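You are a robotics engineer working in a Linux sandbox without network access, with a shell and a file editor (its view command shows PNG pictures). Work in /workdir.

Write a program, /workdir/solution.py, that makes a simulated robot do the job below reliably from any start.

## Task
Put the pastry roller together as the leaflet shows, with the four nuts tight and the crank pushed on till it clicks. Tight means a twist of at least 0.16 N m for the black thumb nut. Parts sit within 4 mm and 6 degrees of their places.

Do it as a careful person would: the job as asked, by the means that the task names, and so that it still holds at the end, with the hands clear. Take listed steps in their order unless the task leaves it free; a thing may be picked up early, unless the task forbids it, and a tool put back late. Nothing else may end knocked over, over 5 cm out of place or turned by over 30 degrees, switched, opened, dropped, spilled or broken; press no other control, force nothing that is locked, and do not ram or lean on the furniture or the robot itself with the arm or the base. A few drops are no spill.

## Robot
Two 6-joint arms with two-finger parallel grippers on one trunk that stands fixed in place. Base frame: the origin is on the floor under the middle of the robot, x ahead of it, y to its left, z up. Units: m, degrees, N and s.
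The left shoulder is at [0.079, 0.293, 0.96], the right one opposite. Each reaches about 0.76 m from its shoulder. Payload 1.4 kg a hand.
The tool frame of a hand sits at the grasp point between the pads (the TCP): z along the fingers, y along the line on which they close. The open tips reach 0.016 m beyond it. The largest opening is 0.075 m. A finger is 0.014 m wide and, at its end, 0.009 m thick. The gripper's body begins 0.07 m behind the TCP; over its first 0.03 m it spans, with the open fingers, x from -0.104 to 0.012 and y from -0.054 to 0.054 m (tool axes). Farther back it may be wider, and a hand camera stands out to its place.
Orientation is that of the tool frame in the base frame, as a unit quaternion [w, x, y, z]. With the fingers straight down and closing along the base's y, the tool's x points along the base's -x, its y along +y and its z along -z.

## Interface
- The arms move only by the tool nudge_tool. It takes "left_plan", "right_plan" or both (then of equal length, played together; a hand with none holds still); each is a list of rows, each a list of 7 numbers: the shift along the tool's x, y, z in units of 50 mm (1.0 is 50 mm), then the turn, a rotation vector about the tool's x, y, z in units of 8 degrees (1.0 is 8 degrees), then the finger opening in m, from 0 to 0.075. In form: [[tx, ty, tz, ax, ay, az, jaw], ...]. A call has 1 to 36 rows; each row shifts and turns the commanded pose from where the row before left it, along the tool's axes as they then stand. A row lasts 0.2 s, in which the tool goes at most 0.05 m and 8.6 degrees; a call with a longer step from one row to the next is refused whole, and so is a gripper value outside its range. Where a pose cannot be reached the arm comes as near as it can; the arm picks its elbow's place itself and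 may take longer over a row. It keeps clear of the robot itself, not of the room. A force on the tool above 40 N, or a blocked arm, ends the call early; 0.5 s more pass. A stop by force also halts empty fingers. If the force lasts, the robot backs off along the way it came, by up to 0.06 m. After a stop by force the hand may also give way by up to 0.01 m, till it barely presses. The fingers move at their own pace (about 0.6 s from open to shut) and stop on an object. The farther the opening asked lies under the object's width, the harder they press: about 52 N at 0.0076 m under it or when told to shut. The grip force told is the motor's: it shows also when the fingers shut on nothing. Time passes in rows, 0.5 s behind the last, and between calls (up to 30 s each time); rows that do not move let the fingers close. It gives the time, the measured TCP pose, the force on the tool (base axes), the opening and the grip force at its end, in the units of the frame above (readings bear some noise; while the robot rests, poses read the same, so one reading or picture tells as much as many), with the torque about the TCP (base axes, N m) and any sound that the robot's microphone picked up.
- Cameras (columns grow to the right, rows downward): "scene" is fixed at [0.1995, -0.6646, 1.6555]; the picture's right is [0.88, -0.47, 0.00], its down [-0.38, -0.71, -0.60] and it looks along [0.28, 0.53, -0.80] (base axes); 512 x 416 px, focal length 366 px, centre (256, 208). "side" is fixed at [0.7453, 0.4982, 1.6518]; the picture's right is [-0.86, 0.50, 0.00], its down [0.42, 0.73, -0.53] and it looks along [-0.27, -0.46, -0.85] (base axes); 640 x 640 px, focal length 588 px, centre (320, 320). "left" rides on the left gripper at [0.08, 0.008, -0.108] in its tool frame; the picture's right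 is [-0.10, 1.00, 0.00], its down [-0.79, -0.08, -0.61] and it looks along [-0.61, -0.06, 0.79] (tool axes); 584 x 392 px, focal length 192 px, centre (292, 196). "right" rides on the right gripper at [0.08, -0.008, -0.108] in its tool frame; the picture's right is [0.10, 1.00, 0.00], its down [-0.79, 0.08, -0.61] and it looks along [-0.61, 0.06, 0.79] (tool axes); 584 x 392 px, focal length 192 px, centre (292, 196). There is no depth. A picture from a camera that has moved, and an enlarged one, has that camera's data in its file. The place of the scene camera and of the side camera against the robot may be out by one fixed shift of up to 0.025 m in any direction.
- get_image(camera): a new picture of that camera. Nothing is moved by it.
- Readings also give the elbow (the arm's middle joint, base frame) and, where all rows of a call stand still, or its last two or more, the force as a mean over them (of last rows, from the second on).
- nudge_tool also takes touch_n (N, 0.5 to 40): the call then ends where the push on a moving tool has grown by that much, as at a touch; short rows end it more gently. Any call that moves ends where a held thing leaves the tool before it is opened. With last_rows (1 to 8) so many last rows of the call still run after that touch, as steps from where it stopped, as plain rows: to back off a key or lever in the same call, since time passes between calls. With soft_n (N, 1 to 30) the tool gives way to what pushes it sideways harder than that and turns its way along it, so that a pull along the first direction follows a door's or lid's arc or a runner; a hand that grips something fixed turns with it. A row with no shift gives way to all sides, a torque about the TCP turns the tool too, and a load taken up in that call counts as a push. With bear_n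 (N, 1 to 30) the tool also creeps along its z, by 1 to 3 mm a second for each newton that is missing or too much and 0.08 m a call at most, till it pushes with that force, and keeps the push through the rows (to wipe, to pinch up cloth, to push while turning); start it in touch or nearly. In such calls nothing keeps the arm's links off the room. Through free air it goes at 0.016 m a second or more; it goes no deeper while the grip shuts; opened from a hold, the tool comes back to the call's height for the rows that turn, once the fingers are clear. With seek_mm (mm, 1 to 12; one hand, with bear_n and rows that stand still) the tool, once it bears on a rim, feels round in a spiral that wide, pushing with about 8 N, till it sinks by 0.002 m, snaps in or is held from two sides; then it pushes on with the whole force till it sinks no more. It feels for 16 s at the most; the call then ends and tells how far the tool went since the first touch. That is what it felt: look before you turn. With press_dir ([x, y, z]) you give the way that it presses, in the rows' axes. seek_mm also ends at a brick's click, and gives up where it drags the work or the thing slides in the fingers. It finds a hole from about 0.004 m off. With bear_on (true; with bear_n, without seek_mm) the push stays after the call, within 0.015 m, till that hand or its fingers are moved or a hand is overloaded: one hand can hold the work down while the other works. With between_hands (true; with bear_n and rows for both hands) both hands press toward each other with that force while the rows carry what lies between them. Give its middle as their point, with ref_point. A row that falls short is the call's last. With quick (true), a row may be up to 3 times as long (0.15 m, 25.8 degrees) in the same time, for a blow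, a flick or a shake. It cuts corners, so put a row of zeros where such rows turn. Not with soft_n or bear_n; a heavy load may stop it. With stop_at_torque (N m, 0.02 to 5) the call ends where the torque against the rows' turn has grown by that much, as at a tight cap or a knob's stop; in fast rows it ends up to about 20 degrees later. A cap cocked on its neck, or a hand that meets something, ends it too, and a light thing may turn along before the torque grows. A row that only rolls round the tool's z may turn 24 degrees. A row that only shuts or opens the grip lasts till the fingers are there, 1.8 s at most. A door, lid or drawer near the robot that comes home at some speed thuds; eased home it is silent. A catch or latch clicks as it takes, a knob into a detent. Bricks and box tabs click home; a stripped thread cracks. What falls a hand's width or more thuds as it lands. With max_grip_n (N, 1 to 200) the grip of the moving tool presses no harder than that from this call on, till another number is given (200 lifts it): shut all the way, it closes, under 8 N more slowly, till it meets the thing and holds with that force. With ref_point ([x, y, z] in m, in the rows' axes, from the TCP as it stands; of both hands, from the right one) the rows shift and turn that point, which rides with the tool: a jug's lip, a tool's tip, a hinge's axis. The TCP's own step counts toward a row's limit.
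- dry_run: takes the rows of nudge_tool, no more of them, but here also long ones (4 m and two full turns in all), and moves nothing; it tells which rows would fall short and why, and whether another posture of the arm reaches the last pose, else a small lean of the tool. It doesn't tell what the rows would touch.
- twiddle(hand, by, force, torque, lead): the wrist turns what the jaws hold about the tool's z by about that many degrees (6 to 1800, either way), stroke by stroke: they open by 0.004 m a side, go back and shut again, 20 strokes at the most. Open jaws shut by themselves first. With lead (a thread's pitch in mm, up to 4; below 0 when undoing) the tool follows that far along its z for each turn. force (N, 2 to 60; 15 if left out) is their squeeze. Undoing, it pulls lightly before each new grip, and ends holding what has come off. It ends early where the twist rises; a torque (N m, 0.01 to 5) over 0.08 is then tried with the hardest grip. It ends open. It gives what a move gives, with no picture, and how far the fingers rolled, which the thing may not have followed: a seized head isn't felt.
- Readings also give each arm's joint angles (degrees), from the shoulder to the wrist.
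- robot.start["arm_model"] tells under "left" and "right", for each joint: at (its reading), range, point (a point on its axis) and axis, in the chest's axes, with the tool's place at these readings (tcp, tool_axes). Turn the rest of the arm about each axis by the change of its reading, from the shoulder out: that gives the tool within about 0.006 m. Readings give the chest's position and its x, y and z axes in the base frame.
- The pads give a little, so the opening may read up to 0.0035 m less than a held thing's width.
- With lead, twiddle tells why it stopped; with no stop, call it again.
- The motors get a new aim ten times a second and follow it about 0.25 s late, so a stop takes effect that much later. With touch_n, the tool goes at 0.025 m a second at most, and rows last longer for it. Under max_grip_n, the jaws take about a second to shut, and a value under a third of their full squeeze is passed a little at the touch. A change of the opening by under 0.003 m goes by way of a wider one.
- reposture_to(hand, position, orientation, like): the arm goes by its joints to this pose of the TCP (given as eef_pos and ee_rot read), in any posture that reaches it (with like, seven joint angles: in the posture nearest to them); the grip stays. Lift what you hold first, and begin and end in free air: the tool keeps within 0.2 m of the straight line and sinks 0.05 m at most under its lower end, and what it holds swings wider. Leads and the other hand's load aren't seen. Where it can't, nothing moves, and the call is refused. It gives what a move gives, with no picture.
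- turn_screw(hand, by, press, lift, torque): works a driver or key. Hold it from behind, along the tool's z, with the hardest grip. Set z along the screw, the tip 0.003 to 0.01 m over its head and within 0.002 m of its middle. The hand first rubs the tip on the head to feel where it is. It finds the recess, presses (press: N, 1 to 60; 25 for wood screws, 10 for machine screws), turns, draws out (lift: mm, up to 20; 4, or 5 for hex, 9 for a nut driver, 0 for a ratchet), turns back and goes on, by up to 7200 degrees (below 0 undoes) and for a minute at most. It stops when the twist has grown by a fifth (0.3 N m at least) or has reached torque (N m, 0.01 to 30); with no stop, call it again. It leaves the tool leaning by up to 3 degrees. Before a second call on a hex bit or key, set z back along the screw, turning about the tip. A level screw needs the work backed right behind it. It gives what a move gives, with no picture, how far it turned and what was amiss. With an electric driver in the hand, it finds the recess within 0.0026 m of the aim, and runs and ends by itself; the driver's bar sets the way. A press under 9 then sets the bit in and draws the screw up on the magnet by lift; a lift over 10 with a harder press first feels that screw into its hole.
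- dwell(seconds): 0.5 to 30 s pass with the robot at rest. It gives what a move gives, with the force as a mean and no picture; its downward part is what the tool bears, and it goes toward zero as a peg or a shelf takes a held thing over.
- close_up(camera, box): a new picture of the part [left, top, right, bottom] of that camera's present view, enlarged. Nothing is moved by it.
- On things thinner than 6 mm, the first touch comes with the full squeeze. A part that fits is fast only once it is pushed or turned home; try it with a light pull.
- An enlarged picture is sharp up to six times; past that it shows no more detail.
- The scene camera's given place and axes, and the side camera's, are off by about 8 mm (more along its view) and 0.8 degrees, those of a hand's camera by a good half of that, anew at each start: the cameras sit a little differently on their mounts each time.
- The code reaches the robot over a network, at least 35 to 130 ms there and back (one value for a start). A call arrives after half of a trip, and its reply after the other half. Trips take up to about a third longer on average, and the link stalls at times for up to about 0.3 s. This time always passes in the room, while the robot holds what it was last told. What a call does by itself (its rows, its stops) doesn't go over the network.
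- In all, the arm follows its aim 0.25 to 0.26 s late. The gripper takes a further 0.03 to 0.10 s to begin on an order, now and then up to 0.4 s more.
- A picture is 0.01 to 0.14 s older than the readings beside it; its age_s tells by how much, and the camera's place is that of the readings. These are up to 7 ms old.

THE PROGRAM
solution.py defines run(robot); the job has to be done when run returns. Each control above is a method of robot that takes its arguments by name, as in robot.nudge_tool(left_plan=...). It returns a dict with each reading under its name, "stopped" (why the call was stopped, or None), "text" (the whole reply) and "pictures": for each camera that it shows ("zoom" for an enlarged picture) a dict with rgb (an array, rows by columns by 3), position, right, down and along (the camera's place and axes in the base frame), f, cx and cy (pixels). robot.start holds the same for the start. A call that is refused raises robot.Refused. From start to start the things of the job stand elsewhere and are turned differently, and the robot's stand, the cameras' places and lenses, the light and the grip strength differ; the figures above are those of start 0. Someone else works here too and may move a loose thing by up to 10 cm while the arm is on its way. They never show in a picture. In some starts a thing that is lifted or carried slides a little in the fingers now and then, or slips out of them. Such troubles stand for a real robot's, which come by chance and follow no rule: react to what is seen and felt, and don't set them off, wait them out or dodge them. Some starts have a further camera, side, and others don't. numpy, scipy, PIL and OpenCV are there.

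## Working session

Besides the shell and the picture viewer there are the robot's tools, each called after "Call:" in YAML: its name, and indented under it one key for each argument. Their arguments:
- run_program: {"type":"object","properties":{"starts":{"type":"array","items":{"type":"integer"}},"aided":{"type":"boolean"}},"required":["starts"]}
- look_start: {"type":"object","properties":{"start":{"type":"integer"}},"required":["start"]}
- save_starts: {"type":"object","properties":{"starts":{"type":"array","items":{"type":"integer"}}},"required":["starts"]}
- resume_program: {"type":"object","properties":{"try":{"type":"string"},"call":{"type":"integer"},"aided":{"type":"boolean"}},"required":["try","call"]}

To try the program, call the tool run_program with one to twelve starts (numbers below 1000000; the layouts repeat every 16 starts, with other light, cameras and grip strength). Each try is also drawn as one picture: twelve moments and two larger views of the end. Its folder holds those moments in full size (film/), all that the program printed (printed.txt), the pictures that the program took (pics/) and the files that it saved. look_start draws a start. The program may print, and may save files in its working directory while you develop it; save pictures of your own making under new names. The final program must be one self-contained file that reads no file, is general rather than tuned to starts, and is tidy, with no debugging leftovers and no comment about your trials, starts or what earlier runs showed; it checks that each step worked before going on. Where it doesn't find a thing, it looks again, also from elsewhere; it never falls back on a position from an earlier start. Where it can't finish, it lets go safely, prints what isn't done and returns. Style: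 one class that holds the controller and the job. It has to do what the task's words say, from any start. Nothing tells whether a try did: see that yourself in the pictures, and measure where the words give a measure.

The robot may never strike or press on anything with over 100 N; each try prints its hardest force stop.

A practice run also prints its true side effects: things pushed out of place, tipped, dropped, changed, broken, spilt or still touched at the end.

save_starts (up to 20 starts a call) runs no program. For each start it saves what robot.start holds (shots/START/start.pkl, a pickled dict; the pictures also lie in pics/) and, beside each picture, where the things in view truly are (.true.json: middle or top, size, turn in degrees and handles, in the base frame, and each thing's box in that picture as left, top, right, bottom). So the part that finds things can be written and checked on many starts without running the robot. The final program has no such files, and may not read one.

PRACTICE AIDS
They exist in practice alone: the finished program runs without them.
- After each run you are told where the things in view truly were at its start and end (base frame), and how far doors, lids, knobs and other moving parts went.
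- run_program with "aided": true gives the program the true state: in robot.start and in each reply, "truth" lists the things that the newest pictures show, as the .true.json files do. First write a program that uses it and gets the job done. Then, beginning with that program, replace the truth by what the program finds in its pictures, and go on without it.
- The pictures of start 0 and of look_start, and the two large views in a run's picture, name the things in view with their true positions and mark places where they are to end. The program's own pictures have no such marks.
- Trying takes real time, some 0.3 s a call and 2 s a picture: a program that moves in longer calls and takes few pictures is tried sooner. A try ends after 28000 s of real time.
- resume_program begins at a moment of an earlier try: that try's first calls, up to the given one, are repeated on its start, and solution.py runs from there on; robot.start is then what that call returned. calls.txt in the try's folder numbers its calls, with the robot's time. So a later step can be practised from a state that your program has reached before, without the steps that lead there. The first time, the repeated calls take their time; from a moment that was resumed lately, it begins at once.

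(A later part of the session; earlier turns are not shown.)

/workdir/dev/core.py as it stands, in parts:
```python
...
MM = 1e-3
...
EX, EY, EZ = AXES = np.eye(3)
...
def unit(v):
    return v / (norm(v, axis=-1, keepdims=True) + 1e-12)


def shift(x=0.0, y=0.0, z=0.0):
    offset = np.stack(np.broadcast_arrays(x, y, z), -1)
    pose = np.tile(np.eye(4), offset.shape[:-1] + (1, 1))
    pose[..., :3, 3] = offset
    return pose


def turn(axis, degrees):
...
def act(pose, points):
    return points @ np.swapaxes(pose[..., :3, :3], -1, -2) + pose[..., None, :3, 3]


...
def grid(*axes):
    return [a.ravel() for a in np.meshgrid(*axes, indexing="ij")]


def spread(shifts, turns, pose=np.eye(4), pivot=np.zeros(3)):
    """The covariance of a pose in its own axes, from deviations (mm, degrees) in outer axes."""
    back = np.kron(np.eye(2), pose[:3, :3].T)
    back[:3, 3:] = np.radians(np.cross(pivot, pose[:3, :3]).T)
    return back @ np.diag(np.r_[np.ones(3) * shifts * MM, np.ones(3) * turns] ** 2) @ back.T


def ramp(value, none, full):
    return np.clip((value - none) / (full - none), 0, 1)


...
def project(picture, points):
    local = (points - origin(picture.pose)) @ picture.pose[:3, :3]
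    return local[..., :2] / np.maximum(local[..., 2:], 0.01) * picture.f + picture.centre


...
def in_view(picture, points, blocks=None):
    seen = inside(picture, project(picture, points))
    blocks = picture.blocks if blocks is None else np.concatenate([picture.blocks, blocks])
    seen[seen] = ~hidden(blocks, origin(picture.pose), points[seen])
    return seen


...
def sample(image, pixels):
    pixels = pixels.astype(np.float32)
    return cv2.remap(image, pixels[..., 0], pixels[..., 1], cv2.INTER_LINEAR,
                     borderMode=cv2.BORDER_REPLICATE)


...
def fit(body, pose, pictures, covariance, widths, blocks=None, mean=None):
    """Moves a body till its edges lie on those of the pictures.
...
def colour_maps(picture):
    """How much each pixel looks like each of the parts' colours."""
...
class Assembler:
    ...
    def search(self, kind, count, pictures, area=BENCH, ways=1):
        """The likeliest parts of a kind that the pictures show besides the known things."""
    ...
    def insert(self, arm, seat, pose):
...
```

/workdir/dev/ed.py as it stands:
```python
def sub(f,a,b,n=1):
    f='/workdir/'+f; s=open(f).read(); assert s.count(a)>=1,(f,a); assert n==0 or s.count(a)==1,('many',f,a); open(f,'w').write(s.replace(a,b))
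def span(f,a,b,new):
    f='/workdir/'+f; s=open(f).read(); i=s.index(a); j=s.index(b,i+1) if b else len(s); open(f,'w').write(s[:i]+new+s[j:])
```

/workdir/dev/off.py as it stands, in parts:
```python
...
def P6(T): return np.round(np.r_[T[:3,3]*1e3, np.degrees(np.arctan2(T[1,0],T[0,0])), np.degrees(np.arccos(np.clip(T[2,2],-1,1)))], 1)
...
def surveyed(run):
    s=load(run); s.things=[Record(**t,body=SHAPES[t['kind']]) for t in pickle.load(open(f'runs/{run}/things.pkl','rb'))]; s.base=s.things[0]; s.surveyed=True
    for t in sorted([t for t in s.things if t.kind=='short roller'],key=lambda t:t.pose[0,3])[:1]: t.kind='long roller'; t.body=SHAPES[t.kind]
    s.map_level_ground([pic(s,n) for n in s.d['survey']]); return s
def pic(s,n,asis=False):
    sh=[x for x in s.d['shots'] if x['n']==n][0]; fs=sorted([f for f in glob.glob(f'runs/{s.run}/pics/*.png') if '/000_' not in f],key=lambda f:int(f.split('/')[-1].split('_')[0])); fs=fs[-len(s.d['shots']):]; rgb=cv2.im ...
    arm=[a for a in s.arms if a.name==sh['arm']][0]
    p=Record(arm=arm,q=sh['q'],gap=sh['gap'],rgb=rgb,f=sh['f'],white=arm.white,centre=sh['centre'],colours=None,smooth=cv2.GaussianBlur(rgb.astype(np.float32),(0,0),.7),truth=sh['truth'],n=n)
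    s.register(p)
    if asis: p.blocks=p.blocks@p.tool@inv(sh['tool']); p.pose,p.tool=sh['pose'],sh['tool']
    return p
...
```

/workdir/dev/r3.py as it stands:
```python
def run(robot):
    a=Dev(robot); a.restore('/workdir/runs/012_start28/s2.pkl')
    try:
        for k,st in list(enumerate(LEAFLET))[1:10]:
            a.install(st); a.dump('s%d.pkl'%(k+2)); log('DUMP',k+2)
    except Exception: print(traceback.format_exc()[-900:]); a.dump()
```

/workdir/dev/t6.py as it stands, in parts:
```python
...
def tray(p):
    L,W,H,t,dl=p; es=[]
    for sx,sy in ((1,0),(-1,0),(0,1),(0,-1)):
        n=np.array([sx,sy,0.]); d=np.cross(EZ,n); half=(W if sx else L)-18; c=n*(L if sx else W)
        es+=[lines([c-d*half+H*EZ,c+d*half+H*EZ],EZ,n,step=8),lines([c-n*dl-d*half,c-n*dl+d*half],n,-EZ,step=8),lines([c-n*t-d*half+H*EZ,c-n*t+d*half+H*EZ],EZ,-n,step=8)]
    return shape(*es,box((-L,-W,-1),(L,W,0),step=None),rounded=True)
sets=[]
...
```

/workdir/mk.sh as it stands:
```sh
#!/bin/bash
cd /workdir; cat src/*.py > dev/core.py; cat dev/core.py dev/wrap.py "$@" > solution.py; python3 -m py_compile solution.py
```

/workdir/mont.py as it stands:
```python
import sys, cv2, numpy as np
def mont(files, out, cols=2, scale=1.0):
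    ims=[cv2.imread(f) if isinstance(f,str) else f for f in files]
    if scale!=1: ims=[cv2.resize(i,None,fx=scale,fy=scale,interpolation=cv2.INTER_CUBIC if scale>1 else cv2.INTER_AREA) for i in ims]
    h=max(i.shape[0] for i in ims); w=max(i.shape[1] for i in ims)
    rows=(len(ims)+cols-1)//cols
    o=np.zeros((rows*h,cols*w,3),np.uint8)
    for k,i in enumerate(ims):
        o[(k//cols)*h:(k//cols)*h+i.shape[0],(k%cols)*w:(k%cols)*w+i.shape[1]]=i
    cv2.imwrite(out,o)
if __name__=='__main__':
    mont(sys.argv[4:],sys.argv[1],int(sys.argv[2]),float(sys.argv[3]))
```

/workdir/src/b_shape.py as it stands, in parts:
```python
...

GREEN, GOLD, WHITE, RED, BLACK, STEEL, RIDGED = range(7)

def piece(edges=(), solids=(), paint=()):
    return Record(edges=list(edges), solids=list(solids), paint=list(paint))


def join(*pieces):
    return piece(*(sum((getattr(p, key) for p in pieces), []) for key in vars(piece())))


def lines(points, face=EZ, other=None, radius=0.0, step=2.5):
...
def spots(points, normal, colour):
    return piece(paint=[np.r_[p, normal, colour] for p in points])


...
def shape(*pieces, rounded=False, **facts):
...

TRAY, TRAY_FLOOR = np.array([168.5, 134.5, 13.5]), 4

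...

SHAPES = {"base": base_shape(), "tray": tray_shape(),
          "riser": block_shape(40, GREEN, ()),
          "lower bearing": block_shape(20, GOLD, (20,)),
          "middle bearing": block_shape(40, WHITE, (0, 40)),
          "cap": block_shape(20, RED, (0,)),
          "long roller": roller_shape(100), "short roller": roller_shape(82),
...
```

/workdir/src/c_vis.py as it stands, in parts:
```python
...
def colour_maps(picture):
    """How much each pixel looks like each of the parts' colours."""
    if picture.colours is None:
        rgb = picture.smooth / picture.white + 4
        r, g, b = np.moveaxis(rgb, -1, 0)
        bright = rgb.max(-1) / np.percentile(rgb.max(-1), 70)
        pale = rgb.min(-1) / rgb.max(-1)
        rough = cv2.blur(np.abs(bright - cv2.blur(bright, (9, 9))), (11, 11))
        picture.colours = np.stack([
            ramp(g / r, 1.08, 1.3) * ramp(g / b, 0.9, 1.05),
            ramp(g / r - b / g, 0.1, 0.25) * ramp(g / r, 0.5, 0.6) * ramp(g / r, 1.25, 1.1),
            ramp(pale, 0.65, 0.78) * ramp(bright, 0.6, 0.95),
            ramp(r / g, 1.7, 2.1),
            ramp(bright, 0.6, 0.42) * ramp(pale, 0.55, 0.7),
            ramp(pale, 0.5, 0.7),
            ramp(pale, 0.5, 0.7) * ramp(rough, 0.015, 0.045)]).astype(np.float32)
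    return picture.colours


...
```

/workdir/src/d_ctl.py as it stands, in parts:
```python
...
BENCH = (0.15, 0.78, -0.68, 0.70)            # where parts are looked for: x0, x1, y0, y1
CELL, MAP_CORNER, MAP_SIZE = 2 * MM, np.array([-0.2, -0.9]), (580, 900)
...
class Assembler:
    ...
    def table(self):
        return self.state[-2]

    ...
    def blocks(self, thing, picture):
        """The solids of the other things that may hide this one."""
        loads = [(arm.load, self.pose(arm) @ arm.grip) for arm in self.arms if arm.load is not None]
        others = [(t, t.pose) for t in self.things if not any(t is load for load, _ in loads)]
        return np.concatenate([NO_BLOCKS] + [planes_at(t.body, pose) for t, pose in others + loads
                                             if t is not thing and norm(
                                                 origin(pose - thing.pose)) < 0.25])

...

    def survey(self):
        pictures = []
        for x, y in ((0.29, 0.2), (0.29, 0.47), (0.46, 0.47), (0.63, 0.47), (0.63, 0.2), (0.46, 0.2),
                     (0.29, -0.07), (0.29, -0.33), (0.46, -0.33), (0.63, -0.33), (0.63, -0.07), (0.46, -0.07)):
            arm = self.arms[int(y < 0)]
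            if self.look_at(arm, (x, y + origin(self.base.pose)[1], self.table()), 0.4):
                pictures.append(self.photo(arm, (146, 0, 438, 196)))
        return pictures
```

View /workdir/v/a.png

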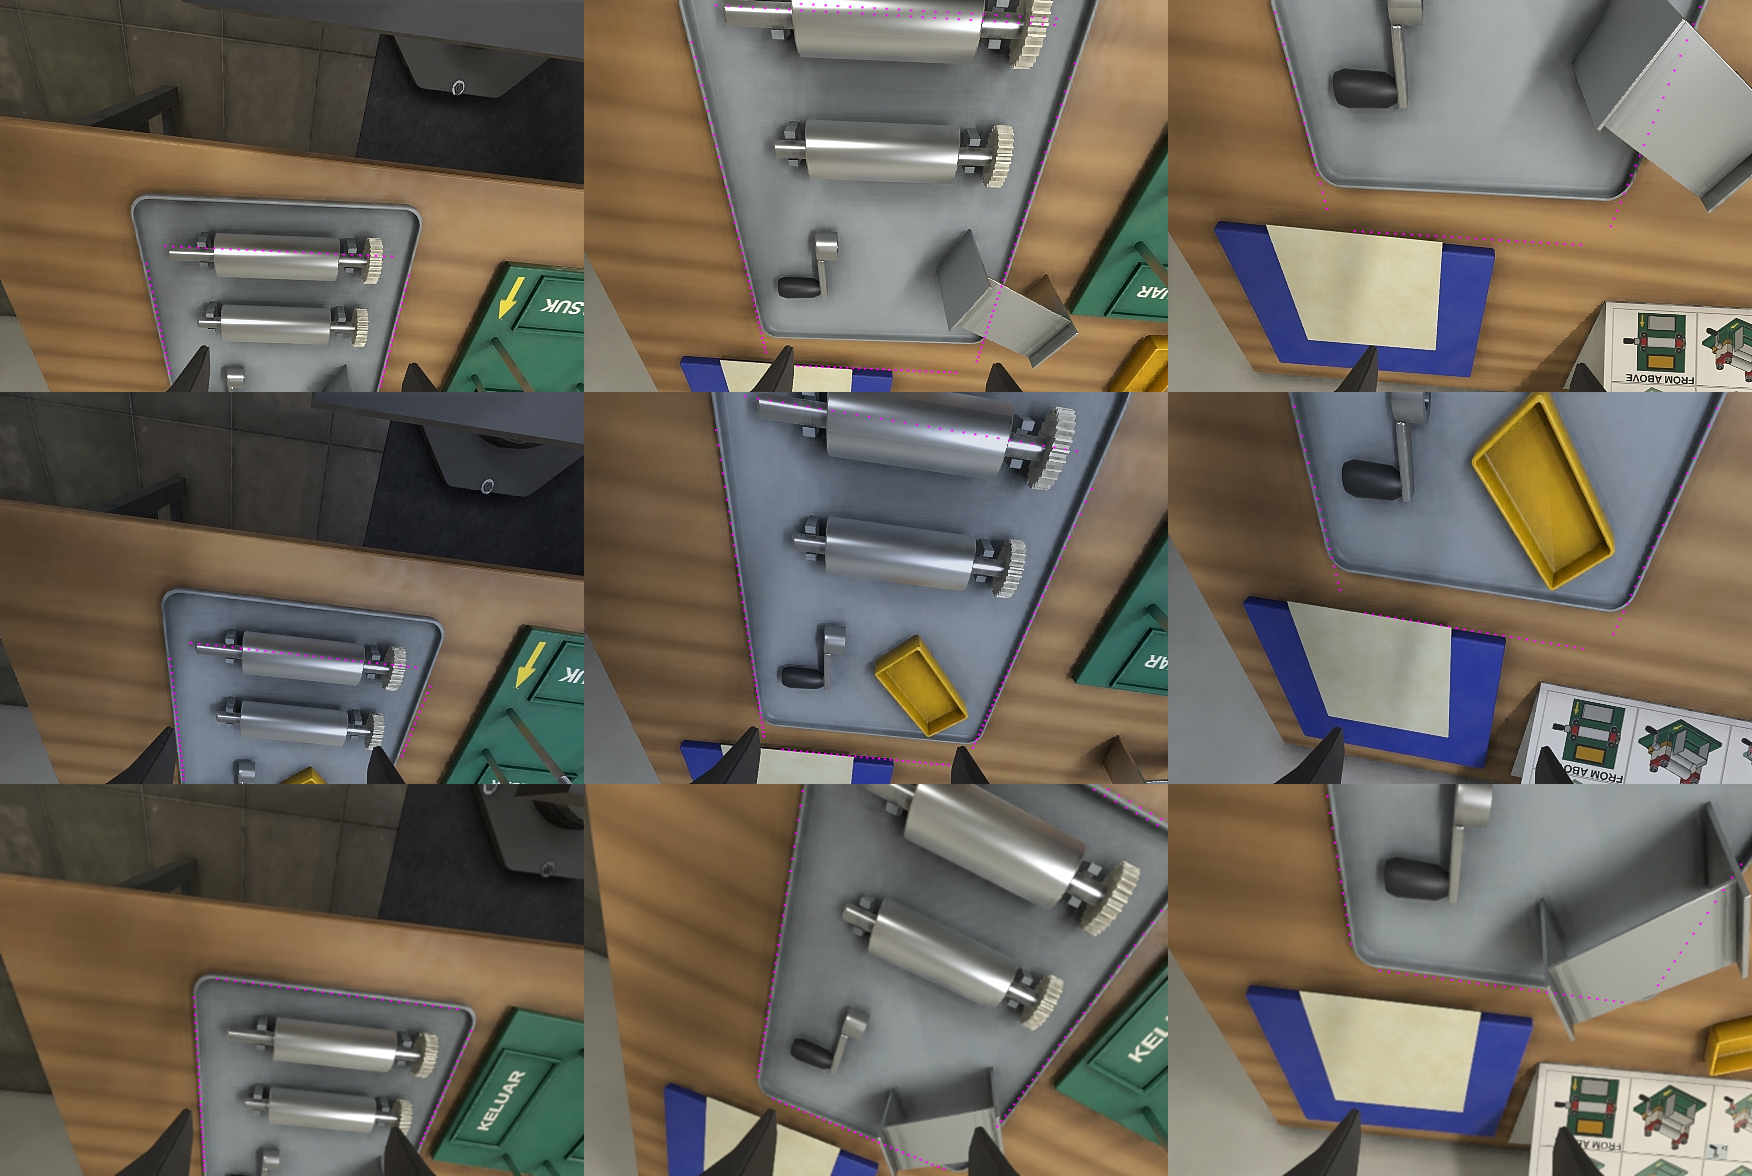

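```bash
cd /workdir && cat > /tmp/e.py <<'EOF'
import sys; sys.path.insert(0,'/workdir/dev')
from ed import *
span('src/b_shape.py','TRAY, TRAY_FLOOR','SHAPES = ','''TRAY, TRAY_RIM, TRAY_FLOOR = np.array([168.5, 134.5, 0]), 13.5, 4


def tray_shape():
    quarter, angle = grid(np.arange(4), (0.01, 30, 60, 89.99))
    outs = turn(Z, 90 * quarter + angle)[:, :3, 0]
    middles, pieces = np.sign(outs) * (TRAY - 18), []
    for k in range(len(outs)):
        middle, out = middles[[k - 1, k]], outs[[k - 1, k]]
        rim, inner, foot = middle + 18 * out + TRAY_RIM * EZ, middle + 15 * out, middle + 14 * out
        face = unit(out.sum(0))
        pieces += [lines(rim, EZ, face, step=8), lines(inner + TRAY_RIM * EZ, EZ, -face, step=8),
                   lines(foot, face, -EZ, step=8), spots(middle + TRAY_FLOOR * EZ, EZ, STEEL),
                   piece(solids=[np.r_[rim, foot, inner + TRAY_RIM * EZ, foot - 3 * out]])]
    return shape(*pieces, rounded=True, anchor=(0, 0, TRAY_FLOOR, STEEL), period=180, grain=10)


''')
EOF
python3 /tmp/e.py && ./mk.sh dev/r3.py && cat > dev/d6.py <<'EOF'
from off import *
ims=[]
for run in sys.argv[1:]:
    s=surveyed(run); ps=[pic(s,n) for n in s.d['survey']]; t0=time.time()
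    got=s.search('tray',2,ps); print(run,' '.join('%.2f %s'%(t.merit,P6(t.pose)) for t in got)+' %.0fs'%(time.time()-t0),[P6(t.pose)[0] for t in s.things if t.kind=='long roller'])
EOF
export OMP_NUM_THREADS=1; python3 dev/d6.py 009_start{17,18,19,20,21,22} & python3 dev/d6.py 009_start{23,25,28,29,30,31}; wait
```

```text
009_start23 0.73 [ 358.2 -423.1  741.3   -0.8    0.1] 0.61 [350.7 217.4 748.4  -0.4   0.9] 8s [np.float64(235.4)]
009_start25 0.64 [ 353.7 -520.3  739.3   -0.2    1.4] 0.60 [359.4 115.6 742.8  -0.    1.3] 7s [np.float64(231.6)]
009_start28 0.71 [ 362.2 -361.8  737.1    0.5    0.6] 0.67 [351.2 273.2 735.7   1.1   1.4] 7s [np.float64(239.2)]
009_start29 0.38 [ 360.5 -525.2  739.    -0.     0.5] 0.36 [372.7  85.2 742.4  90.2   1.7] 11s [np.float64(271.9)]
009_start30 0.63 [ 388.1 -472.4  743.6    0.9    0.7] 9s [np.float64(272.7)]
009_start31 0.65 [ 460.3 -518.8  740.2   -0.9    0.4] 11s [np.float64(335.8)]
009_start17 0.38 [ 474.4 -330.9  744.5   92.9    3.5] 0.34 [377.7 222.9 739.4  90.    1.2] 11s [np.float64(330.3)]
009_start18 0.66 [455.5 216.9 741.8  -0.1   0.5] 0.54 [ 455.2 -419.7  738.3    0.2    0.4] 11s [np.float64(331.8)]
009_start19 0.71 [ 402.5 -466.3  738.4    0.1    0.4] 0.63 [395.4 162.3 739.7 175.7   0.9] 8s [np.float64(279.0)]
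009_start20 0.70 [ 458.  -423.   738.7   -0.2    0.4] 0.31 [383.  344.2 746.9  89.5   0.3] 10s [np.float64(340.9)]
009_start21 0.41 [328.8 173.3 740.9   0.6   0.3] 0.31 [ 522.1 -461.5  740.4    3.2    1.5] 14s [np.float64(350.1)]
009_start22 0.72 [502.8 216.7 735.2  -0.3   2.1] 0.62 [ 502.8 -423.5  735.5   -0.2    1.8] 7s [np.float64(381.1)]
```

```bash
cd /workdir && cat > /tmp/e.py <<'EOF'
import sys; sys.path.insert(0,'/workdir/dev')
from ed import *
sub('src/b_shape.py','rounded=True, anchor=(0, 0, TRAY_FLOOR, STEEL), period=180, grain=10)','rounded=True)')
sub('src/d_ctl.py','    def survey(self):','''    def find_trays(self, pictures):
        """Finds the trays as grey rectangles on the table."""
        step, yaws, scores = 5 * MM, np.arange(-90, 90, 3), []
        xs, ys = (np.arange(0, size * CELL, step) + corner for size, corner in zip(MAP_SIZE, MAP_CORNER))
        points = np.stack(grid(xs, ys, [self.table() + TRAY_RIM * MM]), 1)
        grey = sum(in_view(picture, points).reshape(len(xs), -1) * (sample(
            colour_maps(picture)[STEEL], project(picture, points).reshape(len(xs), -1, 2)) - 0.5)
            for picture in pictures).clip(-0.5, 0.5)
        around_middle = np.stack(grid(*[np.arange(-50, 51) * step] * 2, [0]), 1)
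        for yaw in yaws:
            beyond = (np.abs(act(turn(Z, -yaw), around_middle)) - TRAY * MM)[:, :2].max(1)
            rim = np.where(np.abs(beyond) < 0.025, -np.sign(beyond), 0).reshape(101, 101)
            scores.append(cv2.filter2D(grey, -1, rim / np.abs(rim).sum()))
        scores, trays = np.array(scores), []
        while len(trays) < 2 and scores.max() > 0.15:
            k, i, j = np.unravel_index(scores.argmax(), scores.shape)
            pose = shift(xs[i], ys[j], self.table()) @ turn(Z, yaws[k])
            tray = Record(kind="tray", body=SHAPES["tray"], pose=pose, placed=False)
            tray.pose = fit(tray.body, pose, pictures, spread(np.array([5, 5, 1]), np.array(
                [0.2, 0.2, 2])), (5, 3.5, 2.5), self.blocks(tray, pictures[0])).pose
            tray.merit = scores.max()
            trays.append(tray)
            scores[:, np.hypot(xs[:, None] - xs[i], ys - ys[j]) < 0.3] = 0
        return trays

    def survey(self):''')
sub('dev/d6.py',"s.search('tray',2,ps)","s.find_trays(ps)")
EOF
python3 /tmp/e.py && ./mk.sh dev/r3.py
export OMP_NUM_THREADS=1; python3 dev/d6.py 009_start{17,18,19,20,21,22} & python3 dev/d6.py 009_start{23,25,28,29,30,31}; wait
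```

```text
009_start23 0.18 [ 355.7 -418.9  741.4   -0.4    0.3] 1s [np.float64(235.4)]
009_start25  1s [np.float64(231.6)]
009_start28 0.32 [351.1 271.8 734.5   0.6   0.3] 0.32 [ 360.6 -358.6  736.9    0.9    0.3] 1s [np.float64(239.2)]
009_start29 0.15 [ 620.5 -578.5  739.4   -0.3    0.1] 1s [np.float64(271.9)]
009_start30  1s [np.float64(272.7)]
009_start31 0.27 [435.3 120.6 737.7  -0.4   0.4] 0.21 [ 458.4 -516.3  739.4   -1.     0.4] 2s [np.float64(335.8)]
009_start17 0.16 [ 838.7 -430.2  735.4   -2.1    0.1] 1s [np.float64(330.3)]
009_start18 0.33 [ 455.7 -417.6  736.4   -0.4    0.4] 0.33 [459.8 214.3 736.3  -0.8   0.3] 1s [np.float64(331.8)]
009_start19 0.34 [401.5 160.2 737.3  -4.3   0.3] 0.31 [ 400.5 -462.2  737.7    0.9    0.4] 1s [np.float64(279.0)]
009_start20 0.22 [465.6 206.8 737.   -1.1   0.3] 0.17 [ 462.1 -422.6  738.2    0.     0.3] 2s [np.float64(340.9)]
009_start21 0.22 [456.4 170.2 735.4   0.1   0.5] 0.16 [ 470.4 -462.7  737.     3.7    0.5] 2s [np.float64(350.1)]
009_start22 0.15 [962.6 291.  739.8  -1.4   0.1] 1s [np.float64(381.1)]
```

```bash
cd /workdir && cat > dev/d7.py <<'EOF'
from off import *
ims=[]
for run in sys.argv[1:]:
    s=surveyed(run); ps=[pic(s,n) for n in s.d['survey']]; step=.005
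    xs, ys = (np.arange(0, size * CELL, step) + corner for size, corner in zip(MAP_SIZE, MAP_CORNER))
    points = np.stack(grid(xs, ys, [s.table() + TRAY_RIM * MM]), 1)
    def mos(f):
        w=[in_view(p,points).reshape(len(xs),-1) for p in ps]
        return sum(a*sample(f(p),project(p,points).reshape(len(xs),-1,2)) for a,p in zip(w,ps))/(sum(w)+1e-6)
    a=mos(lambda p:colour_maps(p)[STEEL]); b=mos(lambda p:(lambda c:(c[...,2]/c[...,0]/1.5).astype(np.float32))(p.smooth/p.white+4))
    print(run,[x.white for x in s.arms])
    ims.append(cv2.cvtColor((np.vstack([a[50:],b[50:]]).clip(0,1)*255).astype(np.uint8),cv2.COLOR_GRAY2BGR))
mont(ims,'v/a.png',4,1)
EOF
python3 dev/d7.py 009_start{17,25,30,22}
```

```text
009_start17 [array([1.15, 1.  , 0.85], dtype=float32), array([1.08, 1.01, 0.91], dtype=float32)]
009_start25 [array([1.09, 1.01, 0.9 ], dtype=float32), array([1.11, 1.01, 0.88], dtype=float32)]
009_start30 [array([1.08, 1.01, 0.91], dtype=float32), array([1.11, 1.01, 0.88], dtype=float32)]
009_start22 [array([1.06, 1.  , 0.94], dtype=float32), array([1.05, 1.01, 0.94], dtype=float32)]
```

View /workdir/v/a.png

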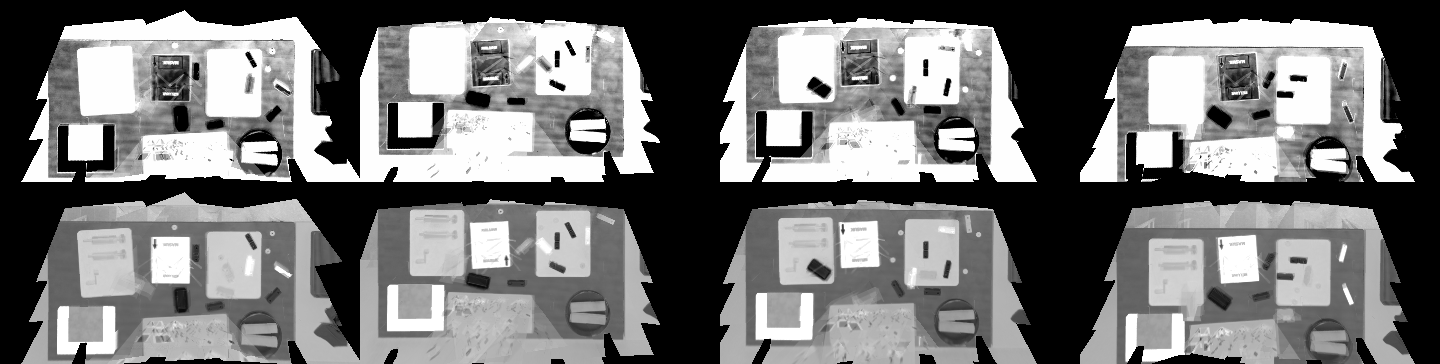

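```bash
cd /workdir && cat > /tmp/e.py <<'EOF'
import sys; sys.path.insert(0,'/workdir/dev')
from ed import *
sub('src/b_shape.py','STEEL, RIDGED = range(7)','STEEL, RIDGED, TIN = range(8)')
sub('src/b_shape.py','TRAY_FLOOR * EZ, EZ, STEEL)','TRAY_FLOOR * EZ, EZ, TIN)')
sub('src/c_vis.py','ramp(rough, 0.015, 0.045)])','''ramp(rough, 0.015, 0.045),
            ramp(b / r, 0.7, 1.0)])''')
sub('src/d_ctl.py','colour_maps(picture)[STEEL], project','colour_maps(picture)[TIN], project')
sub('src/d_ctl.py','''        scores, trays = np.array(scores), []
''','''        scores, trays = np.array(scores) * ((xs > BENCH[0]) & (xs < BENCH[1]))[:, None], []
''')
EOF
python3 /tmp/e.py && ./mk.sh dev/r3.py
export OMP_NUM_THREADS=1; python3 dev/d6.py 009_start{17,18,19,20,21,22} & python3 dev/d6.py 009_start{23,25,28,29,30,31}; wait
```

```text
009_start23 0.42 [ 355.7 -418.9  741.4   -0.3    0.3] 0.33 [362.8 214.5 741.3  -0.7   0.4] 2s [np.float64(235.4)]
009_start25 0.43 [358.2 113.4 739.2  -0.2   0.5] 0.41 [ 353.5 -518.7  739.7   -0.6    0.3] 2s [np.float64(231.6)]
009_start28 0.42 [ 360.5 -358.7  736.9    0.8    0.3] 0.42 [351.1 271.8 734.5   0.6   0.3] 1s [np.float64(239.2)]
009_start29 0.44 [406.  117.5 735.5  -0.4   0.3] 0.41 [ 393.4 -521.8  737.1    1.6    0.4] 2s [np.float64(271.9)]
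009_start30 0.44 [400.3 156.3 741.4  -0.3   0.3] 0.42 [ 392.2 -471.3  742.     1.     0.3] 2s [np.float64(272.7)]
009_start31 0.43 [435.3 120.8 737.7  -0.5   0.4] 0.41 [ 458.4 -516.3  739.4   -1.     0.4] 2s [np.float64(335.8)]
009_start17 0.44 [465.1 268.  731.2  -0.4   0.3] 0.43 [ 452.3 -371.5  732.6    3.5    0.2] 2s [np.float64(330.3)]
009_start18 0.41 [459.9 214.4 736.3  -0.7   0.3] 0.40 [ 455.4 -417.6  736.5   -0.3    0.3] 2s [np.float64(331.8)]
009_start19 0.45 [401.5 160.2 737.3  -4.3   0.3] 0.42 [ 400.4 -462.2  737.8    0.8    0.4] 2s [np.float64(279.0)]
009_start20 0.47 [465.6 206.7 736.9  -1.    0.3] 0.45 [ 462.  -422.5  738.3    0.     0.3] 2s [np.float64(340.9)]
009_start21 0.44 [456.4 170.4 735.5   0.    0.5] 0.40 [ 470.4 -462.7  737.     3.7    0.5] 2s [np.float64(350.1)]
009_start22 0.42 [503.5 214.2 733.2  -0.2   0.4] 0.40 [ 502.5 -421.3  735.6    0.1    0.4] 1s [np.float64(381.1)]
```

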